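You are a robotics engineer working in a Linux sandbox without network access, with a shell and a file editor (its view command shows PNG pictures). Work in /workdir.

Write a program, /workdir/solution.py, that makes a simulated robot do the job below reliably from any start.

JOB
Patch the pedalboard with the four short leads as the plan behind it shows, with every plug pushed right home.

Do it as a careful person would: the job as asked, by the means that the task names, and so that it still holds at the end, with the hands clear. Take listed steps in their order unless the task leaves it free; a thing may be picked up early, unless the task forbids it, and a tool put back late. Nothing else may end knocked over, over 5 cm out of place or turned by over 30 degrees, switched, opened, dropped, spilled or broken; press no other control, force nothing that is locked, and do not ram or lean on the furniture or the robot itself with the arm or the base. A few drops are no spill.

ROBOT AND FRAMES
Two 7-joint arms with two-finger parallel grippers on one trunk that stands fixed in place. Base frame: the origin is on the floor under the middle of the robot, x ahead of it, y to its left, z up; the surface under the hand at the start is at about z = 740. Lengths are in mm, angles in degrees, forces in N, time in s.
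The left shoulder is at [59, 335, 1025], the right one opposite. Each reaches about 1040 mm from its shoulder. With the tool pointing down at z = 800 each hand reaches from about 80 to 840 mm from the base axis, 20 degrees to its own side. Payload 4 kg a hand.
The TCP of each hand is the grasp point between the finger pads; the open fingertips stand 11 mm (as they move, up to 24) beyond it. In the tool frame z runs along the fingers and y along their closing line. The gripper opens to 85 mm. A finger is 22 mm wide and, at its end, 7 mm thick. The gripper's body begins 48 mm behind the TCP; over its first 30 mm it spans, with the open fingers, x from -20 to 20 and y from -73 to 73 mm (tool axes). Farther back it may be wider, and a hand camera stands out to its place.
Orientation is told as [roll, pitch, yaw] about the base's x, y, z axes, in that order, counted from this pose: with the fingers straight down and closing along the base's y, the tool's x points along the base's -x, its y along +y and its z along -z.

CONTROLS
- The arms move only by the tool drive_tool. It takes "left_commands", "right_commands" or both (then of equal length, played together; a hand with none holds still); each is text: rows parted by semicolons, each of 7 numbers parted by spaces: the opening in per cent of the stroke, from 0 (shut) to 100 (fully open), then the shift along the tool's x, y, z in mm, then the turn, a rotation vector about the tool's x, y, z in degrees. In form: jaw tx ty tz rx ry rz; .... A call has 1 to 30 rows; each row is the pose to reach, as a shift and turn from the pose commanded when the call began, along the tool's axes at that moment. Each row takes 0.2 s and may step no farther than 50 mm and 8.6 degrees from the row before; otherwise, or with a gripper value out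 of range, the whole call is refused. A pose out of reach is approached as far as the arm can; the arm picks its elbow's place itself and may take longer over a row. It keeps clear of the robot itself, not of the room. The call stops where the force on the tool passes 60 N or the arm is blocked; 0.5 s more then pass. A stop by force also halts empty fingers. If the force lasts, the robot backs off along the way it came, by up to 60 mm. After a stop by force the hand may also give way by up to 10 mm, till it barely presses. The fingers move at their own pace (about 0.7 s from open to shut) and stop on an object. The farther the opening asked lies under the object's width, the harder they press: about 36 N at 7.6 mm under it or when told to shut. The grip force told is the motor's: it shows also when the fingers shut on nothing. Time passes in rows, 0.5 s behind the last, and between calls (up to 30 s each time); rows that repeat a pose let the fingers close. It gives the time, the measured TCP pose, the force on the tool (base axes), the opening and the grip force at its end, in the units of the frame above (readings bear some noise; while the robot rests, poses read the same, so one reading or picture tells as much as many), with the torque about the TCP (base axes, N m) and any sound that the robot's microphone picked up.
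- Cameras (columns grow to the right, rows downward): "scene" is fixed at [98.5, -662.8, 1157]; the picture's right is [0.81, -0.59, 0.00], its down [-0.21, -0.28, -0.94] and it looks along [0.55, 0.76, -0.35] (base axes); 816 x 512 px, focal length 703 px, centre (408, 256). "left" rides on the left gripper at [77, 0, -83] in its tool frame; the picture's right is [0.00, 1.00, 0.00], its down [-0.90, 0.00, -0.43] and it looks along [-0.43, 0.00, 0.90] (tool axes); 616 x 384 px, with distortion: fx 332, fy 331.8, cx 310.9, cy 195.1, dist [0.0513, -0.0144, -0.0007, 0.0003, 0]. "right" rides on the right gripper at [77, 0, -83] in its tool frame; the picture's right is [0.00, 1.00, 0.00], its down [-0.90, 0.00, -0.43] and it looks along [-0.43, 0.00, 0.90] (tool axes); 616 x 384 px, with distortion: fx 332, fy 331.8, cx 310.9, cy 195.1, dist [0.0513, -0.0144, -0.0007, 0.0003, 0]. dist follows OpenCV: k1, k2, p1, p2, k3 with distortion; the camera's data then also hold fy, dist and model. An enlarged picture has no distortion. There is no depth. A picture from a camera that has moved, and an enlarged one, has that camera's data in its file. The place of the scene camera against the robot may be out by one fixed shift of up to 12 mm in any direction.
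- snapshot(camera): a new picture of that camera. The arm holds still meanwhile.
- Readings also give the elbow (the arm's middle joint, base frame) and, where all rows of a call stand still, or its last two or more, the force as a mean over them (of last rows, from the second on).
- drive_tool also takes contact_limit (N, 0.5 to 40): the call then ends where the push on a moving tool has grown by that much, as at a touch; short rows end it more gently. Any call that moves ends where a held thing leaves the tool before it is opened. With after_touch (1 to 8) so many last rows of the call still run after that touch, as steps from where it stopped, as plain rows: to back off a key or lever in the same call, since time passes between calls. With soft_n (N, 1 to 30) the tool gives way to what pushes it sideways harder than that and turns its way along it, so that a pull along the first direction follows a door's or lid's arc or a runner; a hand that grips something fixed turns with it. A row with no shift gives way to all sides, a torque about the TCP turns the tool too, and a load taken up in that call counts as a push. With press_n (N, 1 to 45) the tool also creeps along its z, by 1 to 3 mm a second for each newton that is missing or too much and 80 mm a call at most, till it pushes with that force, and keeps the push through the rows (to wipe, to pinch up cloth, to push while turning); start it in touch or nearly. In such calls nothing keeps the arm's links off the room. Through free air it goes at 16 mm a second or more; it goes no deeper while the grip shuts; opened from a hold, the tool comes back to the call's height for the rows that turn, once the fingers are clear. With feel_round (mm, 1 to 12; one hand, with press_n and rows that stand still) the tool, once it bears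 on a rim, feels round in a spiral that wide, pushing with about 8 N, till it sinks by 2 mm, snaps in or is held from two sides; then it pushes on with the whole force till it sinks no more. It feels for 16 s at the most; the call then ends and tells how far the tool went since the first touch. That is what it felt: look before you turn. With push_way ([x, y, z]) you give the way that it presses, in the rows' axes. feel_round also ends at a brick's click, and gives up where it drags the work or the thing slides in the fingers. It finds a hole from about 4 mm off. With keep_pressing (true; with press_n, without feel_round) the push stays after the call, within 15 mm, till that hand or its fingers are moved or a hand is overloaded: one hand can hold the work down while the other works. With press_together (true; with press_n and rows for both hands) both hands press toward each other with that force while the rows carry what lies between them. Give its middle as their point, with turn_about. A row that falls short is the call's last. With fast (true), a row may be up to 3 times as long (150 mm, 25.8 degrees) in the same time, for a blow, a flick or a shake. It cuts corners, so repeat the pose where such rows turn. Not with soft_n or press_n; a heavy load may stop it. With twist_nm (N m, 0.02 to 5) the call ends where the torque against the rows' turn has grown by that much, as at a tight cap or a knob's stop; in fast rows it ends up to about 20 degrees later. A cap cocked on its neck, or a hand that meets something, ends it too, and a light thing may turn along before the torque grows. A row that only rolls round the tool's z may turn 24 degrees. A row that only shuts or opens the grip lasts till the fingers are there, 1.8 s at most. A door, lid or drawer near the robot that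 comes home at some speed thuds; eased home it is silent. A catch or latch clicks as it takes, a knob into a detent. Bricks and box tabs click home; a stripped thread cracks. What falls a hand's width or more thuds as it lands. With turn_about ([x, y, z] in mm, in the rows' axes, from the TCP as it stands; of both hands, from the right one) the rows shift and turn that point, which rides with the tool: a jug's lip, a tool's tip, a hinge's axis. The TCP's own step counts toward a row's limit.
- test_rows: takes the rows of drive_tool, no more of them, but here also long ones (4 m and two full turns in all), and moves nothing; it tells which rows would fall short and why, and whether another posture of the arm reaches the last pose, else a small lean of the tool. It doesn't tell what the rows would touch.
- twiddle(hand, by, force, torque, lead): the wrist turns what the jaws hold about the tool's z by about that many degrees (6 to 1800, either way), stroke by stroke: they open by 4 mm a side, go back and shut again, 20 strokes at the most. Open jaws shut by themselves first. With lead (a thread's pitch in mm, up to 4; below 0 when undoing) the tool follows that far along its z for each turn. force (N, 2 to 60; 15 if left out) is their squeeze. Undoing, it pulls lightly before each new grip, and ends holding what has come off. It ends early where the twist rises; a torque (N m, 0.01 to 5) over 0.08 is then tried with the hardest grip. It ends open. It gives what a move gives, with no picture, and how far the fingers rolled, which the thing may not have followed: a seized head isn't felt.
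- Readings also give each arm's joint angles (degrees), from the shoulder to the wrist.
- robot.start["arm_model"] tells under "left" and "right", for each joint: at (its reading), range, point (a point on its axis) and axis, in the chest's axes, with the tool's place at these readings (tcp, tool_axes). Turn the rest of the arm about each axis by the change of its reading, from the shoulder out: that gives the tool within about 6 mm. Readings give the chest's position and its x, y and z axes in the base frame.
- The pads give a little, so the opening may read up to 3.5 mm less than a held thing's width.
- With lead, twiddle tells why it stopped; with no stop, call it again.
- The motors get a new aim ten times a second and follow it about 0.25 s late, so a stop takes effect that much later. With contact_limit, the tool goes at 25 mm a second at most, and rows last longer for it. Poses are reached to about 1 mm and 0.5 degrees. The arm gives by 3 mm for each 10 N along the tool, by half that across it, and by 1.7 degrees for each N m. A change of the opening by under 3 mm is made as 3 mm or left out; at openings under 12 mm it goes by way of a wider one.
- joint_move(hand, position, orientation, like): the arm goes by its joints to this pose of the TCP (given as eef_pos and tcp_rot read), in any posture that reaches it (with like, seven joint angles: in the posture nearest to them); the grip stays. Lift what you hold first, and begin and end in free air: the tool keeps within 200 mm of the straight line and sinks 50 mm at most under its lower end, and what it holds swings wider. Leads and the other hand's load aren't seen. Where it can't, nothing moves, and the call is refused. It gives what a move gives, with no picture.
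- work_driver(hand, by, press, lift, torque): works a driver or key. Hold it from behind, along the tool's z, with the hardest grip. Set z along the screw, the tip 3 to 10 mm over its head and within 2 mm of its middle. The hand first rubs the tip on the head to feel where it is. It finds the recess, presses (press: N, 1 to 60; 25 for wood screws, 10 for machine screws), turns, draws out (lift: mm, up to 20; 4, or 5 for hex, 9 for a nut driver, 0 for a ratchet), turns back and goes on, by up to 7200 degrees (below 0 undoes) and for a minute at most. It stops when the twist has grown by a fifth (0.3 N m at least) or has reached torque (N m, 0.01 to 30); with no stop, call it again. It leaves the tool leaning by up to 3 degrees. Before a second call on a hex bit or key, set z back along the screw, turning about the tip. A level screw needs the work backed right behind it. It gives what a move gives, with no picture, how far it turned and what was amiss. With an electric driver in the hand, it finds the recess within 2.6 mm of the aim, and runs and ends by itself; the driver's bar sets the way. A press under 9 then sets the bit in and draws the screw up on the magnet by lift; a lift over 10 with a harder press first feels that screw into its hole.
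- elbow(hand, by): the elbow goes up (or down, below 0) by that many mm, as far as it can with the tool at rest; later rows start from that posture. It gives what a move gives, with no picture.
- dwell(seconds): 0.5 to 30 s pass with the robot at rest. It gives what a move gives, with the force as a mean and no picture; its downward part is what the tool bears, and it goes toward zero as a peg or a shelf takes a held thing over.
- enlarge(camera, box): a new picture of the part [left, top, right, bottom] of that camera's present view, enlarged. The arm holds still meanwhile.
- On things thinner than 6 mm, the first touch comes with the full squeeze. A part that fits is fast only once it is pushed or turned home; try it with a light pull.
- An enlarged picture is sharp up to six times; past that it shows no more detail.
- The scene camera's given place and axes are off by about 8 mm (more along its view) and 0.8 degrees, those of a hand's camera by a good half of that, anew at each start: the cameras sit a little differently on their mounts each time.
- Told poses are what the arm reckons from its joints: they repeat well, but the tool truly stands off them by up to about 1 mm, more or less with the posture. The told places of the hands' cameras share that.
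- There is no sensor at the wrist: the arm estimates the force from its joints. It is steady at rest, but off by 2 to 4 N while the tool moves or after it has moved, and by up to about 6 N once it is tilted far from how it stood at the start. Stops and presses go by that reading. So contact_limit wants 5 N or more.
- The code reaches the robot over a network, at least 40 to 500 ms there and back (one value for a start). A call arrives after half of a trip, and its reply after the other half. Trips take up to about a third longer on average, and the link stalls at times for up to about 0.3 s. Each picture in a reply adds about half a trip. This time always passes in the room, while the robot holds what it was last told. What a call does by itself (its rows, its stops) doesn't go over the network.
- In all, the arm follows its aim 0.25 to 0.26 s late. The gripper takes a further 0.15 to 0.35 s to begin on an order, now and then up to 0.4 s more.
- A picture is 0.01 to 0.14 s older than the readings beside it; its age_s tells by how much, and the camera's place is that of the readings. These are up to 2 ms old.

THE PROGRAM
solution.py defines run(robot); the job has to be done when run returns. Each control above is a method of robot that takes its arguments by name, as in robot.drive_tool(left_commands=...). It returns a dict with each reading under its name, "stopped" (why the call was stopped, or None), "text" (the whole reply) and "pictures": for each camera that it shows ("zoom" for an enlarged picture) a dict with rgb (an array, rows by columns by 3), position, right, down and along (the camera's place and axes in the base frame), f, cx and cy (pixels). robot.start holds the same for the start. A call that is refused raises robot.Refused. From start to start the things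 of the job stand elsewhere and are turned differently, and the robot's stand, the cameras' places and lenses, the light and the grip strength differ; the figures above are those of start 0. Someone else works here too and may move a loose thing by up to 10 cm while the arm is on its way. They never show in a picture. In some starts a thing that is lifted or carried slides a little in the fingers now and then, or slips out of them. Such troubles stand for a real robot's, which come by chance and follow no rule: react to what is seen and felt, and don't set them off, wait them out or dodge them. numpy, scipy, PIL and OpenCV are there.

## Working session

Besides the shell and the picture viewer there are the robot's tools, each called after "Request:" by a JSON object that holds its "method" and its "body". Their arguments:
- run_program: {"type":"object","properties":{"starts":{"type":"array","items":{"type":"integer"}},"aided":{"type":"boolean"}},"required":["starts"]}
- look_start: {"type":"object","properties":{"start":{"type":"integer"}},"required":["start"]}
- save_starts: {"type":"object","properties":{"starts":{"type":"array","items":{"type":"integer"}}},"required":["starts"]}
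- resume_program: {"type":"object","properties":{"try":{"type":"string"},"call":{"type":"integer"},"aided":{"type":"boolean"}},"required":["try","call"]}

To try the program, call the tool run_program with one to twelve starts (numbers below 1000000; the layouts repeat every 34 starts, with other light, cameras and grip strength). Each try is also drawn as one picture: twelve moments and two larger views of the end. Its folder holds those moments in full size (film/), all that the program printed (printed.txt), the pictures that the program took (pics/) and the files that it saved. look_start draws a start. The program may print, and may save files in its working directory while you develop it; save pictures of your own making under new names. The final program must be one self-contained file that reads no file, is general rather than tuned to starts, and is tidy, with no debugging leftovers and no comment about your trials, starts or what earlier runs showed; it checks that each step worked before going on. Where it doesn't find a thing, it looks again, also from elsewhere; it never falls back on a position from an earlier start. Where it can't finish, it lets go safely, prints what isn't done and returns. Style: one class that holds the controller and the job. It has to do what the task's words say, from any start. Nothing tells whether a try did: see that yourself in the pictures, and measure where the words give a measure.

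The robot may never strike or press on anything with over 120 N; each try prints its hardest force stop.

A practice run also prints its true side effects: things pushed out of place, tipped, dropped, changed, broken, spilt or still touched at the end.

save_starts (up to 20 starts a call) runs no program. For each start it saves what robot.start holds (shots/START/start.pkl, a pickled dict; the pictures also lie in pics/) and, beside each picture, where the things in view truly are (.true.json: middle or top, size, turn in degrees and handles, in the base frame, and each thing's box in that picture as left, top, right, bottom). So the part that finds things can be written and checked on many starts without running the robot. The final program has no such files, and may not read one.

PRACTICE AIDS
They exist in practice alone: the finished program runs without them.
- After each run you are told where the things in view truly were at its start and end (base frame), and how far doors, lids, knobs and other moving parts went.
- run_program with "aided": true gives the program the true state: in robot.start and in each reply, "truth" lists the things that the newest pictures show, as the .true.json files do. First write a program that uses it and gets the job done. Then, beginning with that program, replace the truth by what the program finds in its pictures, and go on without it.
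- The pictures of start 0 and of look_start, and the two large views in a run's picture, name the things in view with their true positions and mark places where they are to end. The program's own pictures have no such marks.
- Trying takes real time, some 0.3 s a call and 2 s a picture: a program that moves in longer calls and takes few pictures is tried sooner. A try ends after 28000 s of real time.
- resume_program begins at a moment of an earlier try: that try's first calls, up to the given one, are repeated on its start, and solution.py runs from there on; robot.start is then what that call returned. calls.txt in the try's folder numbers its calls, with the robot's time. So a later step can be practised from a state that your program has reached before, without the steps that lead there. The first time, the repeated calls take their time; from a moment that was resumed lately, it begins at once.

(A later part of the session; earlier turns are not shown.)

```bash
cd /workdir && cat src/e_job.py
```

```text
class Patcher:
    """Drives both arms and does the job."""

    def __init__(self, robot):
        self.robot = robot
        self.state = robot.start
        self.opening = dict.fromkeys(SIDE, STROKE)
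        self.mounts = dict.fromkeys([*SIDE, "scene"], np.zeros(6))
        self.board = None
        self.views = []
        self.tried = {}
        self.standing = {}
        self.home = set()
        self.missed = []

    # ------------------------------------------------------------ moving

    def call(self, control, **arguments):
        try:
            self.state = getattr(self.robot, control)(**arguments)
        except self.robot.Refused as refusal:
            raise RuntimeError(f"{control} was refused: {refusal}") from refusal

    def pose(self, hand):
        axes = Rotation.from_euler("xyz", self.state[hand + "_tcp_rot"], degrees=True)
        yaw, roll, pitch = axes.as_euler("ZXY", degrees=True)
        return np.array([*self.state[hand + "_eef_pos"], own_yaw(hand, yaw), pitch, -roll])

    def drive(self, steps, **options):
        """One call in which each given hand passes through its poses, one in each row."""
        for hand, poses in steps.items():
            now = self.pose(hand)
            back = attitude(now).T
            rows = [[100 * self.opening[hand] / STROKE, *back @ (pose[:3] - now[:3]),
                     *Rotation.from_matrix(back @ attitude(pose)).as_rotvec(degrees=True)] for pose in poses]
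            options[hand + "_commands"] = ";".join(" ".join(f"{v:.2f}" for v in row) for row in rows)
        self.call("drive_tool", **options)

    def travel(self, paths, pace=45.0, **options):
        """Take the hands along their paths together; False if something stopped them."""
        hands = list(paths)
        steps = [np.array([self.pose(hand) for hand in hands])]
        for leg in range(max(len(path) for path in paths.values())):
            begin, end = steps[-1], np.array([paths[h][min(leg, len(paths[h]) - 1)] for h in hands])
            shift, twist = np.linalg.norm((end - begin).reshape(-1, 2, 3), axis=2).max(0)
            count = int(np.ceil(max(shift / pace, twist / 7.5, 1)))
            steps += [begin + (end - begin) * k / count for k in range(1, count + 1)]
        steps = np.array(steps)
        if len(steps) > 30 or np.abs(steps[..., 3] - steps[0, :, 3]).max() > 150:
            return all(self.travel(dict(zip(hands, half.swapaxes(0, 1))), pace + 1, **options)
                       for half in np.array_split(steps[1:], 2))
        self.drive(dict(zip(hands, steps[1:].swapaxes(0, 1))), **options)
        return not self.state["stopped"]

    def move(self, paths, pace=45.0, **options):
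        """Travel through free air, and make sure that the hands arrive."""
        for _ in range(2):
            require(self.travel(paths, pace, **options), f"a move ended early: {self.state['stopped']}")
            paths = {hand: path[-1:] for hand, path in paths.items()}
            if max(np.abs(self.pose(hand) - path[0]).max() for hand, path in paths.items()) < 4:
                return
        raise RuntimeError("a hand did not reach its place")

    def unwind(self):
        """With the hands high and empty: bring the arms back into their working posture."""
        for hand in SIDE:
            if np.abs(np.subtract(self.state[hand + "_joint angles"], POSTURE)).max() > 50:
                self.note("unwind", hand, self.state[hand + "_joint angles"])
                self.call("joint_move", hand=hand, position=[470, 220 * SIDE[hand], TABLE_GUESS + 310],
                          orientation=[0, 0, 0], like=POSTURE)

    def grip(self, hands, opening):
        self.opening.update(dict.fromkeys(hands, opening))
        self.drive({hand: [self.pose(hand)] * 2 for hand in hands})

    def holds_plug(self, hand):
        return self.opening[hand] == 0 and abs(self.state[hand + "_opening"] - 2 * BARREL_RADIUS) < 2.5

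    def press(self, hand, way, force, rows, shift=(0, 0, 0), **options):
        """Let a hand creep along a way till it pushes with that force; gives its travel."""
        begin = self.pose(hand)
        self.drive({hand: [shifted(begin, shift)] * rows}, press_n=force,
                   push_way=(attitude(begin).T @ way).tolist(), **options)
        return (self.pose(hand) - begin)[:3] @ way

    def at_board(self, hand, x, y, height, yaw=0, pitch=0, lean=0):
        """A pose before the board, mirrored for the right hand; height is over the table."""
        side = SIDE[hand]
        point = place(self.board, [x, side * y, height - SOCKET_HEIGHT])[0]
        return np.array([*point, self.board[3] + side * yaw, pitch, side * lean])

    def way_up(self, hand):
        """The hand's pose, raised if need be till it clears the pedals."""
        pose = self.pose(hand)
        return raised(pose, max(0, self.table + CLEAR_HEIGHT - pose[2]))

    def let_go(self, hands):
        """Open the fingers a little and draw them back along themselves."""
        self.grip(hands, 24)
        self.travel({hand: [drawn_back(self.pose(hand), HOVER)] for hand in hands}, pace=30)

    def withdraw(self):
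        """Put down what the hands still hold and take them up, clear of the pedals."""
        for hand in SIDE:
            if self.opening[hand] == 0 and self.state[hand + "_opening"] > 3:
                pose = self.pose(hand)
                low = self.table + lowest_corner(pose[3:], 14) + 2
                if room_from_board(self.board, [], raised(pose, low - pose[2]), 14) > 38:
                    self.travel({hand: [raised(pose, low - pose[2])]}, pace=5, contact_limit=8)
                self.let_go([hand])
        self.travel({hand: [self.way_up(hand)] for hand in SIDE}, pace=30)
        self.move({hand: [self.way_up(hand)] for hand in SIDE})

    @property
    def table(self):
        return TABLE_GUESS if self.board is None else self.board[2] - SOCKET_HEIGHT

    @property
    def inward(self):
        return heading_axis(self.board[3])

    # ------------------------------------------------------------ looking

    def look(self, hand):
        picture = self.robot.snapshot(camera=hand)["pictures"][hand]
        return remount(make_view(picture, hand), self.mounts[hand])

    def look_closely(self, name, points):
        """An enlarged view from that camera which holds these points."""
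        camera = make_view(self.robot.start["pictures"][name], name)
        if name in SIDE:
            pose = self.pose(name)
            camera.update(eye=pose[:3] + attitude(pose) @ CAMERA_PLACE, axes=attitude(pose) @ CAMERA_AXES)
        pixels = project(remount(camera, self.mounts[name]), np.array(points))
        size = np.array(camera["rgb"].shape[1::-1])
        half = size / 2 * np.clip(((np.ptp(pixels, axis=0) + 40) / size).max(), 0.25, 1)
        middle = np.clip((pixels.min(0) + pixels.max(0)) / 2, half, size - half)
        box = np.concatenate([middle - half, middle + half]).round().astype(int).tolist()
        picture = self.robot.enlarge(camera=name, box=box)["pictures"]["zoom"]
        return remount(make_view(picture, name), self.mounts[name])

    def look_from(self, pose, shift=(0, 0, 0)):
        """What both open hands see from that pose before the board."""
        self.opening = dict.fromkeys(SIDE, STROKE)
        self.move({hand: [self.way_up(hand), shifted(self.at_board(hand, *pose), shift)] for hand in SIDE})
        return [self.look(hand) for hand in SIDE]

    def empty_sockets(self, views, reach):
        empty = [s for s in range(len(SOCKETS)) if s not in self.standing]
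        sights = [(view, find_sockets(view, self.board, empty, reach)) for view in views]
        return [(view, found) for view, found in sights if found]

    def follow(self, views, reach):
        """Correct the board's pose by the empty sockets in these views; gives those sockets."""
        sights = self.empty_sockets(views, reach)
        if sights:
            self.board = follow_board(sights, self.board)
        return {socket for _, found in sights for socket in found}

    def find_the_board(self):
        """Find the board roughly, from above."""
        self.unwind()
        for x, y in ((470, 0), (400, 80), (400, -80), (560, 0)):
            self.move({hand: [np.array([x, y + 160 * SIDE[hand], TABLE_GUESS + 310, 0, 0, 0])] for hand in SIDE})
            board = find_board([self.look(hand) for hand in SIDE], TABLE_GUESS + SOCKET_HEIGHT)
            if board is not None:
                self.board = board
                return
        raise RuntimeError("the pedalboard was not found")

    def measure_the_board(self):
        """Look at the sockets from several sides, which also tells how the cameras sit."""
        for _ in range(3):
            self.find_the_board()
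            sights = [sight for pose in MEASURING_POSES for sight in self.empty_sockets(self.look_from(pose), 16)]
            if min(sum(len(found) for view, found in sights if view["hand"] == hand) for hand in SIDE) >= 8:
                board, mounts, error = calibrate(sights, self.board)
                self.note("measured", "left", (board, mounts, error))
                if error < 0.8:
                    self.board = board
                    self.mounts.update(mounts)
                    return
        raise RuntimeError("the sockets could not be measured")

    def read_the_plan(self):
        """The plan's connections, seen by the scene camera or else by a hand's."""
        self.look_from(SURVEY_POSE, 70 * UP)
        views = [self.look_closely("scene", place(self.board, grid([230], [-290, 290], [20, 180])))]
        for pose in (*READING_POSES, None):
            for view in views:
                plan = read_plan(view, self.board)
                self.note("plan", "left", plan)
                if plan:
                    return plan
            require(pose, "the plan could not be read")
            views = self.look_from(pose)
            self.look_from(SURVEY_POSE)
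            self.unwind()

    def inspect(self):
        """See where the board is now, and which plugs stand in its sockets."""
        views = self.look_from(INSPECTING_POSE)
        rough = find_board(views, self.board[2])
        if rough is not None and np.abs(place(rough, SOCKETS) - place(self.board, SOCKETS)).max() > 14:
            self.board = rough
            views = self.look_from(INSPECTING_POSE)
        self.follow(views, 16)
        for socket, colour in self.tried.items():
            score, gap = fit_seated_plug(views[socket // 4], colour, self.board, socket)
            self.note("seated", "left", (socket, colour, score, gap, False))
            self.standing.pop(socket, None)
            if score > (0.5 if socket in self.home else 0.66):
                self.standing[socket] = gap
            if self.standing.get(socket, np.inf) > 5:
                self.home.discard(socket)
        return views

    def survey(self):
        """Look at the board and then over the leads."""
        self.views = self.inspect() + self.look_from(SURVEY_POSE)
        self.unwind()

    def lying_plugs(self, colour, views):
        """The poses of all plugs of that colour that lie on the table, the surest first."""
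        seated = [place(self.board, SOCKETS[s] - [SHOULDER + gap, 0, 0]) for s, gap in self.standing.items()]
        found = []
        for view in views:
            for score, pose in find_plugs(view, colour, self.table):
                x, y, _ = within(self.board, pose[:3])
                line = unit(pose[:3] - view["eye"])
                behind_one = any(np.linalg.norm(np.cross(line, p - view["eye"])) < 14 for p in seated)
                on_board = x > 0 and abs(y) < PLATE_HALF_WIDTH
                if not (behind_one or on_board or x > 120 or abs(y) > 420):
                    found.append((score, pose))
        best = []
        for _, pose in sorted(found, key=lambda item: -item[0]):
            if all(np.linalg.norm(pose[:3] - other[:3]) > 13 for other in best):
                best.append(pose)
        return best

    def seek_plugs(self, colour):
        """A lead's loose plugs from left to right; looks from elsewhere while one is missing."""
        count = 2 - sum(self.tried[socket] == colour for socket in self.standing)
        for shift in ((-70, 60, 0), (110, -90, 0), (110, 90, 0), (-70, -60, 0), None):
            plugs = self.lying_plugs(colour, self.views)
            if len(plugs) >= count:
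                return sorted(plugs[:count], key=lambda pose: -pose[1])
            require(shift, f"a plug of the {colour} lead was not found")
            self.views += self.look_from(SURVEY_POSE, shift)

    # ------------------------------------------------------------ picking up

    def grasp(self, hand, target, pitch):
        """Pose and opening for taking what lies there, leaning as little as need be; or None."""
        for lean in sorted(range(-27, 28, 3), key=abs):
            opening = 28.0 if lean == 0 else 21.0
            angles = [own_yaw(hand, target[3]), pitch, lean]
            pose = hand_pose(target[:3], [0, 0, 0], angles)
            along = attitude(pose)[:, 2]
            pose[:3] += along * (self.table + lowest_corner(angles, opening) - pose[2]) / along[2]
            if can_turn_to(hand, target[3]) and room_from_board(self.board, self.standing, pose, opening) > 3:
                return pose, opening
        return None

    def hover(self, targets, pitch):
        """Take each hand over its target, if it can take that; gives those hands."""
        paths = {}
        for hand, target in targets.items():
            if grasp := self.grasp(hand, target, pitch):
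                pose, self.opening[hand] = grasp
                paths[hand] = [self.way_up(hand), drawn_back(pose, HOVER)]
        if paths:
            self.move(paths)
        return list(paths)

    def look_again(self, hand, colour, plug, pitch):
        """From over a plug: its exact pose once it lies still, or None."""
        for _ in range(6):
            seen = self.lying_plugs(colour, [self.look(hand)])
            seen = min(seen, key=lambda pose: np.linalg.norm(pose[:3] - plug[:3]), default=None)
            if seen is None or np.linalg.norm(seen[:3] - plug[:3]) > 130:
                break
            if np.linalg.norm(seen[:3] - plug[:3]) < 7:
                return seen
            plug = seen
            if not self.hover({hand: plug}, pitch):
                break
        self.note("unseen", hand, plug)
        return None

    def straddle(self, hand, target, pitch):
        """Reach down to the table on both sides of a target; True if the fingers got there."""
        grasp = target is not None and self.grasp(hand, target, pitch)
        if not grasp:
            return False
        pose, self.opening[hand] = grasp
        self.move({hand: [drawn_back(pose, 55), drawn_back(pose, 22)]}, pace=25)
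        self.travel({hand: [drawn_back(pose, 3)]}, pace=5, contact_limit=8)
        touched = not self.travel({hand: [raised(pose, -4)]}, pace=1.5, contact_limit=6)
< truncated 37 characters >)
        if self.pose(hand)[2] - pose[2] > 6:
            self.let_go([hand])
            return False
        self.travel({hand: [raised(self.pose(hand), (0.8 if touched else 2.0) - abs(pose[5]) / 25)]})
        return True

    def pick(self, colour, plugs, pitch):
        """Take a lying plug in each given hand, closing them together; gives the hands that hold one."""
        ready = [hand for hand in self.hover(plugs, pitch)
                 if self.straddle(hand, self.look_again(hand, colour, plugs[hand], pitch), pitch)]
        for _ in range(2):
            if ready and not all(self.holds_plug(hand) for hand in ready):
                self.grip(ready, 0)
        for hand in ready:
            self.note("grip", hand, self.pose(hand))
            if not self.holds_plug(hand):
                self.let_go([hand])
        self.missed = [plug for hand, plug in plugs.items() if not self.holds_plug(hand)]
        return [hand for hand in plugs if self.holds_plug(hand)]

    def clear_place(self, colour, plug):
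        """The shift that takes a plug to a free place nearby, within reach of its cable."""
        shifts = grid(np.arange(-105, 106, 15), np.arange(-105, 106, 15), [0], [0])
        poses = plug + shifts
        x, y, _ = within(self.board, place(poses, [[BOOT_END, 0, 0], [TIP, 0, 0]])).T
        cost = clutter(self.views[2:], colour, poses, (-30, 50), 33) + np.linalg.norm(shifts, axis=1) / 15
        cost += 1000 * ((x > -70) | (x < -385) | (np.abs(y) > PLATE_HALF_WIDTH)).any(0)
        cost += 1000 * (np.linalg.norm(shifts, axis=1) < 40)
        for socket in self.standing:
            if self.tried[socket] == colour:
                cost += 1000 * (np.linalg.norm(poses[:, :3] - place(self.board, SOCKETS[socket]), axis=1) > 370)
        return shifts[cost.argmin(), :3]

    def tug(self, colour, plug):
        """Move a plug that could not be taken to a free place, by its cable."""
        hand = "left" if within(self.board, plug[:3])[1] > 0 else "right"
        spots = [spot + [0, 0, 0, 180 * (not can_turn_to(hand, spot[3]))]
                 for spot in trace_cable(self.views[2:], colour, plug)[2:]]
        costs = {}
        for k, spot in enumerate(spots):
            if grasp := self.grasp(hand, spot, 0):
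                costs[k] = k + abs(grasp[0][5]) + clutter(self.views[2:], colour, spot, (-18, 19), 27)
        require(costs, f"the {colour} cable has no free place to be taken by")
        spot = spots[min(costs, key=costs.get)]
        self.move({OTHER[hand]: [self.at_board(OTHER[hand], *PARKING_POSE)]})
        self.hover({hand: spot}, 0)
        require(self.straddle(hand, spot, 0), f"the {colour} cable was not reached")
        self.grip([hand], 0)
        self.note("tug", hand, (within(self.board, spot[:3]), self.state[hand + "_opening"], self.clear_place(colour, plug)))
        require(2 < self.state[hand + "_opening"] < 9, f"the {colour} cable was not gripped")
        pose = self.pose(hand)
        goal = shifted(pose, self.clear_place(colour, plug))
        self.move({hand: [raised(pose, 25), raised(goal, 25), raised(goal, 5)]}, pace=10, contact_limit=12)
        self.let_go([hand])

    def loosen(self, colour):
        """Before a new try: move a plug that was missed and still lies there."""
        missed, self.missed = self.missed, []
        for plug in self.lying_plugs(colour, self.views):
            if any(np.linalg.norm(plug[:3] - other[:3]) < 20 for other in missed):
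                return self.attempt(self.tug, colour, plug)

    def pull_free(self, colour, y):
        """Draw a lead out from under the board's edge while the other hand stops the board."""
        stopper = "left" if y > 0 else "right"
        hand, side = OTHER[stopper], SIDE[stopper]
        plug = dict(zip(SIDE, self.seek_plugs(colour)))[hand]
        face = place(self.board, [0, side * PEDAL_Y[0], 8])[0]
        stop = hand_pose(face, [-OUTLINE[0, 1], 0, FINGERTIP], [self.board[3], -20, 0])
        near = shifted(stop, -12 * self.inward)
        self.opening[stopper] = 0
        self.move({stopper: [self.way_up(stopper), raised(near, 70), near]})
        self.travel({stopper: [stop]}, pace=2, contact_limit=6)
        require(self.pick(colour, {hand: plug}, 0), f"the {colour} lead was not picked up")
        pose = raised(self.pose(hand), 6)
        catch = place(self.board, [0, y, pose[2] - self.board[2]])[0]
        heading = self.board[3] - side * 121
        taut = np.linalg.norm(pose[:3] - catch)
        swung = np.array([*catch + (taut - 5) * heading_axis(heading), heading, *pose[4:]])
        self.travel({hand: [pose, swung, shifted(swung, 65 * heading_axis(heading))]}, pace=12, contact_limit=28)
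        self.note("pulled", hand, swung)
        self.let_go([hand])
        self.travel({stopper: [near]})

    def astray(self, colour, distance):
        """Those plugs of a lead that do not yet lie at that distance before the board, by hand."""
        return {hand: plug for hand, plug in zip(SIDE, self.seek_plugs(colour))
                if (np.abs(within(self.board, plug[:3])[:2] - [-distance, SIDE[hand] * LAID_HALF_SPAN]) > [18, 35]).any()}

    def lay_out(self, colour, distance):
        """Lay a lead straight, at that distance before the board, with one hand at each end."""
        held = self.pick(colour, self.astray(colour, distance), 0)
        require(held, f"the {colour} lead was not picked up")
        lifts, carries = {}, {}
        for hand in held:
            pose = self.pose(hand)
            goal = self.at_board(hand, -distance, LAID_HALF_SPAN, pose[2] - self.table + 1, 90)
            goal[4:] = pose[4:]
            away = shifted(pose, self.inward * (-25 if abs(pose[5]) > 2 else 0))
            lifts[hand] = [raised(away, 3), raised(away, 35)]
            carries[hand] = [raised(goal, 35), raised(goal, 8), goal]
        self.move(lifts, pace=8, contact_limit=10)
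        self.move(carries, pace=25)
        self.let_go(held)

    def clear_the_front(self):
        """Lay the leads side by side where the patched ones will not cover them."""
        self.survey()
        lying = {colour: np.mean([within(self.board, plug[:3])[0] for plug in self.seek_plugs(colour)])
                 for colour in LEADS}
        order = sorted(LEADS, key=lying.get, reverse=True)
        for colour, distance in 2 * list(zip(order, LAID_DISTANCES))[::-1]:
            for tries in range(4):
                if not self.astray(colour, distance):
                    break
                y = caught_at(self.views[:2], colour, self.board)
                self.note("caught", "left", (colour, y))
                if y is not None and tries < 3:
                    self.attempt(self.pull_free, colour, y)
                else:
                    self.attempt(self.lay_out, colour, distance)
                self.loosen(colour)
        return order

    # ------------------------------------------------------------ plugging in

    def hold_the_board(self, hand, socket):
        """Press on the bare front of a pedal's top, beside that socket."""
        side = SIDE[hand]
        spots = [y + dy for y in PEDAL_Y for dy in range(-32, 33, 4)]
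        y = min(spots, key=lambda spot: abs(spot - SOCKETS[socket, 1] - side * 135))

        def over(height):
            point = place(self.board, [22, y, PEDAL_TOP + height])[0]
            return hand_pose(point, [0, 0, FINGERTIP], [self.board[3], -5, 35 * side])

        self.opening[hand] = 0
        self.move({hand: [self.way_up(hand), shifted(over(70), -40 * self.inward)]})
        self.follow([self.look(hand)], 14)
        self.move({hand: [over(40), over(12)]}, pace=25)
        self.press(hand, -UP, 10, 4)
        self.note("rest", hand, over(4))
        require(abs(self.pose(hand)[2] - over(4)[2]) < 6, "the hand did not come to rest on the pedal")
        for force in HOLDING_FORCES:
            self.press(hand, -UP, force, 7, shift=-6 * self.inward, keep_pressing=True)
            self.note("hold", hand, over(4))
            if self.holds_down(hand):
                return
        raise RuntimeError("the board could not be held down")

    def holds_down(self, hand):
        return self.state[hand + "_contact_force"][2] > 15

    def aim(self, hand, socket, hold, gap):
        """The pose that puts a held plug's tip at that gap before a socket."""
        tip, hole = on_held_plug(hold, TIP), place(self.board, SOCKETS[socket])[0]
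        for lean in range(10, 41, 3):
            angles = [self.board[3], -hold[3], lean * SIDE[hand]]
            if stretch(hand, hand_pose(hole + 45 * self.inward, tip, angles)) < LONGEST_STRETCH:
                break
        return hand_pose(hole - gap * self.inward, tip, angles)

    def line_up(self, hand, colour, socket, hold):
        """Look at the held plug and at the hole till the one points at the other."""
        for looks in range(4):
            require(self.holds_plug(hand), f"the {colour} plug slipped out of the fingers")
            pose = self.pose(hand)
            axes = attitude(pose)
            ends = [pose[:3] + axes @ on_held_plug(hold, BOOT_END - 10), place(self.board, SOCKETS[socket] + 8 * UP)[0]]
            views = [self.look_closely(h, ends) for h in (hand, OTHER[hand])]
            score, hold = fit_held_plug(views, colour, pose[:3], axes)
            seen = self.follow(views[:1], 8)
            self.note("align", hand, (socket, colour, hold, views, score, seen))
            require(score > 0.45 and -12 < hold[3] < 38, f"the {colour} plug lies badly in the fingers")
            goal = self.aim(hand, socket, hold, AIMING_GAP)
            self.move({hand: [goal]})
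            if (socket in seen or looks) and np.abs(goal - pose).max() < 4:
                return hold
        raise RuntimeError(f"the {colour} plug could not be lined up with its socket")

    def enter(self, hand, socket, hold):
        """Ease the tip into the hole; True once it is well in."""
        self.move({hand: [self.aim(hand, socket, hold, 3)]}, pace=8)
        depth = self.press(hand, self.inward, 9, 8, soft_n=2) - 3
        self.note("soft", hand, depth)
        if depth < 7:
            depth += self.press(hand, self.inward, 10, 5, feel_round=5)
            self.note("feel", hand, depth)
        return depth > 7

    def push_home(self, hand, socket):
        """Push till the plug snaps in, make sure of it, then ease off and let go."""
        for force in (24, 28, 32, 36):
            require(self.holds_down(OTHER[hand]), "the board was no longer held")
            travel = self.press(hand, self.inward, force, 7, soft_n=4)
            self.note("firm", hand, travel)
            if "snap" in self.state["text"]:
                self.home.add(socket)
                self.press(hand, self.inward, 24, 4, soft_n=4)
                break
        self.press(hand, self.inward, 2, 5)
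        self.let_go([hand])

    def next_plug(self, colour, pair):
        """Plug, socket and hand for a lead's next end. Of two ends, first the one that draws the other along."""
        ends = list(zip(self.seek_plugs(colour), [s for s in sorted(pair) if s not in self.standing]))
        spans = [np.linalg.norm(place(self.board, SOCKETS[socket]) - other[:3])
                 for (_, socket), (other, _) in zip(ends, ends[::-1])]
        plug, socket = ends[np.argmax(spans)]
        hand = "left" if socket == min(pair) else "right"
        across = (SOCKETS[socket, 1] - within(self.board, plug[:3])[1]) * SIDE[hand]
        if across > 80 or not can_turn_to(hand, plug[3]):
            hand = OTHER[hand]
        return plug, socket, hand_for(socket, hand)

    def plug_in(self, colour, pair):
        """Take a lead's next plug to its socket and push it in, while the other hand holds the board."""
        plug, socket, hand = self.next_plug(colour, pair)
        self.hold_the_board(OTHER[hand], socket)
        require(self.pick(colour, {hand: plug}, GRIP_PITCH), f"the {colour} plug was not picked up")
        hold = USUAL_HOLD
        self.move({hand: [raised(self.pose(hand), 60), raised(self.aim(hand, socket, hold, 32), 30),
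                          self.aim(hand, socket, hold, AIMING_GAP)]}, pace=25)
        self.tried[socket] = colour
        for _ in range(3):
            hold = self.line_up(hand, colour, socket, hold)
            if self.enter(hand, socket, hold):
                self.standing[socket] = 0
                return self.push_home(hand, socket)
            self.move({hand: [self.aim(hand, socket, hold, AIMING_GAP)]}, pace=10)
        raise RuntimeError(f"the {colour} plug did not enter its socket")

    def push_again(self, socket):
        """Take a plug that stands in its socket anew, and push it home."""
        hand = "left" if SOCKETS[socket, 1] > 0 else "right"
        self.hold_the_board(OTHER[hand], socket)
        pose = self.aim(hand, socket, USUAL_HOLD, self.standing[socket] + SHOULDER - TIP + 2)
        self.opening[hand] = 26
        self.move({hand: [self.way_up(hand), drawn_back(pose, HOVER), drawn_back(pose, 25)]})
        self.move({hand: [pose]}, pace=5, contact_limit=8)
        self.grip([hand], 0)
        require(self.holds_plug(hand), "a plug in its socket was not gripped")
        self.push_home(hand, socket)
        if self.standing[socket] < 2:
            self.home.add(socket)

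    def attempt(self, step, *arguments):
        """Try a step. However it ends, take the hands up and see how things stand."""
        try:
            step(*arguments)
        except RuntimeError as trouble:
            print(trouble)
            self.note("trouble", "left", trouble)
        for _ in range(3):
            try:
                self.withdraw()
                return self.survey()
            except RuntimeError as trouble:
                print(trouble)
                self.note("trouble", "left", trouble)
        raise RuntimeError("the hands could not be taken up")

    def patch(self, colour, pair):
        """Go on till both plugs of a lead are home, or too many tries have failed."""
        for _ in range(8):
            if self.home.issuperset(pair):
                return
            proud = [s for s in pair if s in self.standing and s not in self.home]
            if proud:
                self.attempt(self.push_again, proud[0])
            else:
                self.attempt(self.plug_in, colour, pair)
                self.loosen(colour)

    def note(self, *args):
        pass

    def run(self):
        try:
            self.measure_the_board()
            plan = self.read_the_plan()
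            order = self.clear_the_front()
            for colour, pair in 2 * list(zip(order, plan)):
                self.patch(colour, pair)
        except RuntimeError as trouble:
            print(trouble)
            self.note("gave up", "left", trouble)
            self.withdraw()
        print("not done:", [s for s in range(8) if s not in self.home])


def run(robot):
    Patcher(robot).run()
```

```bash
cd /workdir && ls runs | tail -5 && cat src/z_dev.py && cat x2.py && cat rep.py
```

```text
013_start5
013_start7
013_start9
014_start1
014_start2


# ======== practice only
import pickle, traceback, time as _time
np.set_printoptions(precision=1, suppress=True, linewidth=200)
class Spy:
    def __init__(s, robot):
        s.r = robot; s.start = robot.start; s.Refused = robot.Refused; s.n = 0; s.truth = None; s.t = 0
        s.f = open('log.txt', 'w'); s.calls = open('detail.txt', 'w')
    def __getattr__(s, name):
        def f(**kw):
            r = getattr(s.r, name)(**kw); s.n += 1
            t = r.get('truth'); s.truth = t['things'] if isinstance(t, dict) else t
            s.t = r.get('time_s', s.t)
            e = [l for l in r.get('text', '').split('\n') if l and not l.startswith(('left_', 'right_', 'chest', 'time', 'left joints', 'right joints'))]
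            if name in ('drive_tool', 'joint_move', 'dwell'):
                print(s.n, s.t, name, {k: (v.count(';') + 1 if 'comm' in k else np.round(np.array(v, float), 2).tolist()) for k, v in kw.items() if k != 'hand'}, file=s.calls)
                for h in SIDE:
                    print('     ', h[0], r[h + '_eef_pos'], r[h + '_tcp_rot'], 'F', r[h + '_contact_force'], r[h + '_opening'], r[h + '_joint angles'], file=s.calls)
                if e or r['stopped']: print('      !!', r['stopped'], e, file=s.calls)
                s.calls.flush()
            s.extra = e
            return r
        return f
class Dev(Patcher):
    def log(s, *a):
        print('%d t%.0f' % (s.robot.n, s.robot.t), *a, file=s.robot.f, flush=True)
    def true(s, name):
        return [t for t in (s.robot.truth or []) if name in t['name']]
    def note(s, tag, hand, x):
        st = s.state; p = s.pose(hand); F = np.array(st.get(hand + '_mean force') or st[hand + '_contact_force'])
        b = s.true('pedalboard'); b = (b[0]['centre'], b[0]['yaw']) if b else ''
        pl = sorted(s.true('jack plug'), key=lambda t: np.linalg.norm(p[:3] - t['centre']))[:1]
        pl = (pl[0]['centre'], pl[0]['tilt']) if pl else ''
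        if tag in ('touch', 'grip', 'hold', 'rest', 'pulled'): s.log(tag, hand[0], 'd', p - x, 'F', F, st[hand + '_opening'], (st['stopped'] or '')[:40], within(s.board, x[:3]), x[3:], pl if tag == 'grip' else '', b if tag == 'pulled' else '')
        elif tag == 'measured': s.log(tag, x[0], b, x[1], round(x[2], 2)); s.data.append(dict(tag=tag, board=x[0], mounts=x[1]))
        elif tag == 'seated': s.seated.append('%d%s %.2f %.1f%s' % (x[0], x[1][0], x[2], x[3], 'E' * x[4]))
        elif tag == 'align':
            socket, colour, hold, views, score, seen = x
            s.data.append(dict(tag=tag, hand=hand, socket=socket, colour=colour, held=hold, board=s.board.copy(), pose=p, truth=s.robot.truth, n=s.robot.n))
            s.log(tag, hand[0], socket, colour, '%.2f' % score, hold, 'corr', s.aim(hand, socket, hold, AIMING_GAP) - p, 'err', (p[:3] + attitude(p) @ on_held_plug(hold, 12.5) - pl[0]) if pl else '', seen)
        elif tag in ('soft', 'feel', 'firm'):
            s.log(tag, hand[0], np.round(x, 1), 'F', F, 'Fo', st[OTHER[hand] + '_contact_force'][2], pl, b, [e[:70] for e in s.robot.extra])
        else: s.log(tag.upper(), x, s.robot.extra if tag == 'trouble' else '')
    def inspect(s):
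        s.seated = []; v = Patcher.inspect(s); b = s.true('pedalboard')
        s.log('inspect', s.board, (b[0]['centre'], b[0]['yaw']) if b else '', ' | '.join(s.seated), sorted(s.home))
        s.data.append(dict(tag='inspect', board=s.board.copy(), n=s.robot.n))
        return v
def run(robot):
    d = Dev(Spy(robot)); d.data = []
    try: d.run()
    except Exception: d.log(traceback.format_exc()); print(traceback.format_exc()[-400:])
    print('t', d.robot.t)
    pickle.dump(d.data, open('data.pkl', 'wb'))

# provoked faults, for practice only
_read_plan = read_plan
def read_plan(view, board): return None if view['hand'] == 'scene' else _read_plan(view, board)
LAID_DISTANCES = (130, 262, 282, 360)
class Sab(Dev):
    done = set()
    def once(s, k):
        if k in s.done: return False
        s.done.add(k); s.log('TROUBLE provoked', k); return True
    def push_home(s, hand, socket):
        if socket == 2 and s.once('half'): s.press(hand, s.inward, 2, 5); return s.let_go([hand])
        Dev.push_home(s, hand, socket)
    def line_up(s, hand, colour, socket, hold):
        if socket in (0, 4, 5) and s.once(('drop', socket)): s.grip([hand], 30)
        if socket == 3 and s.once('bad'): raise RuntimeError('pretend')
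        return Dev.line_up(s, hand, colour, socket, hold)
def run(robot):
    d = Sab(Spy(robot)); d.data = []
    try: d.run()
    except Exception: d.log(traceback.format_exc()); print(traceback.format_exc()[-400:])
    print('t', d.robot.t)
    pickle.dump(d.data, open('data.pkl', 'wb'))
# compact report of runs: python3 rep.py 013
import sys,glob,re,pickle,numpy as np
for d in sorted(glob.glob(f'runs/{sys.argv[1]}_*')):
    L=open(d+'/log.txt').read().split('\n'); print('==',d[5:],open(d+'/printed.txt').read().strip().split('\n')[-2:])
    ins=[l for l in L if ' inspect ' in l]; sq=lambda l:re.sub(' +',' ',l)
    if ins: print('  board',sq(ins[0]).split('inspect')[1][:28],'->',re.sub(r'\(.*\)','',sq(ins[-1]).split('inspect')[1]))
    for l in L:
        w=l.split()
        if len(w)<3: continue
        t=w[2]; show=t in('TROUBLE','UNSEEN','GAVE','UNWIND','feel','pulled','TUG') or (t=='CAUGHT' and 'None' not in l) or (t=='PLAN' and 'None' in l) or (t=='hold' and 'stopped' in l) or w[0]=='File' or 'Error' in l
        num=lambda k:[float(x) for x in re.findall(r'-?\d+\.?\d*',l.split(k)[1].split(']')[0])]
        if t=='touch': show=num(' d ')[2]>0
        if t=='grip': show=abs(float(l.split(']')[2].split()[0])-14)>1
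        if t=='align': h=[float(x) for x in l.split('[')[1].split(']')[0].split()]; show=float(w[6])<.6 or abs(h[0]+2)>4 or abs(h[3]-10)>5 or abs(h[2]-19.5)>4
        if t=='measured': show=float(w[-1])>.3
        if show: print('  ',sq(l)[:int(sys.argv[2]) if len(sys.argv)>2 else 190])
```

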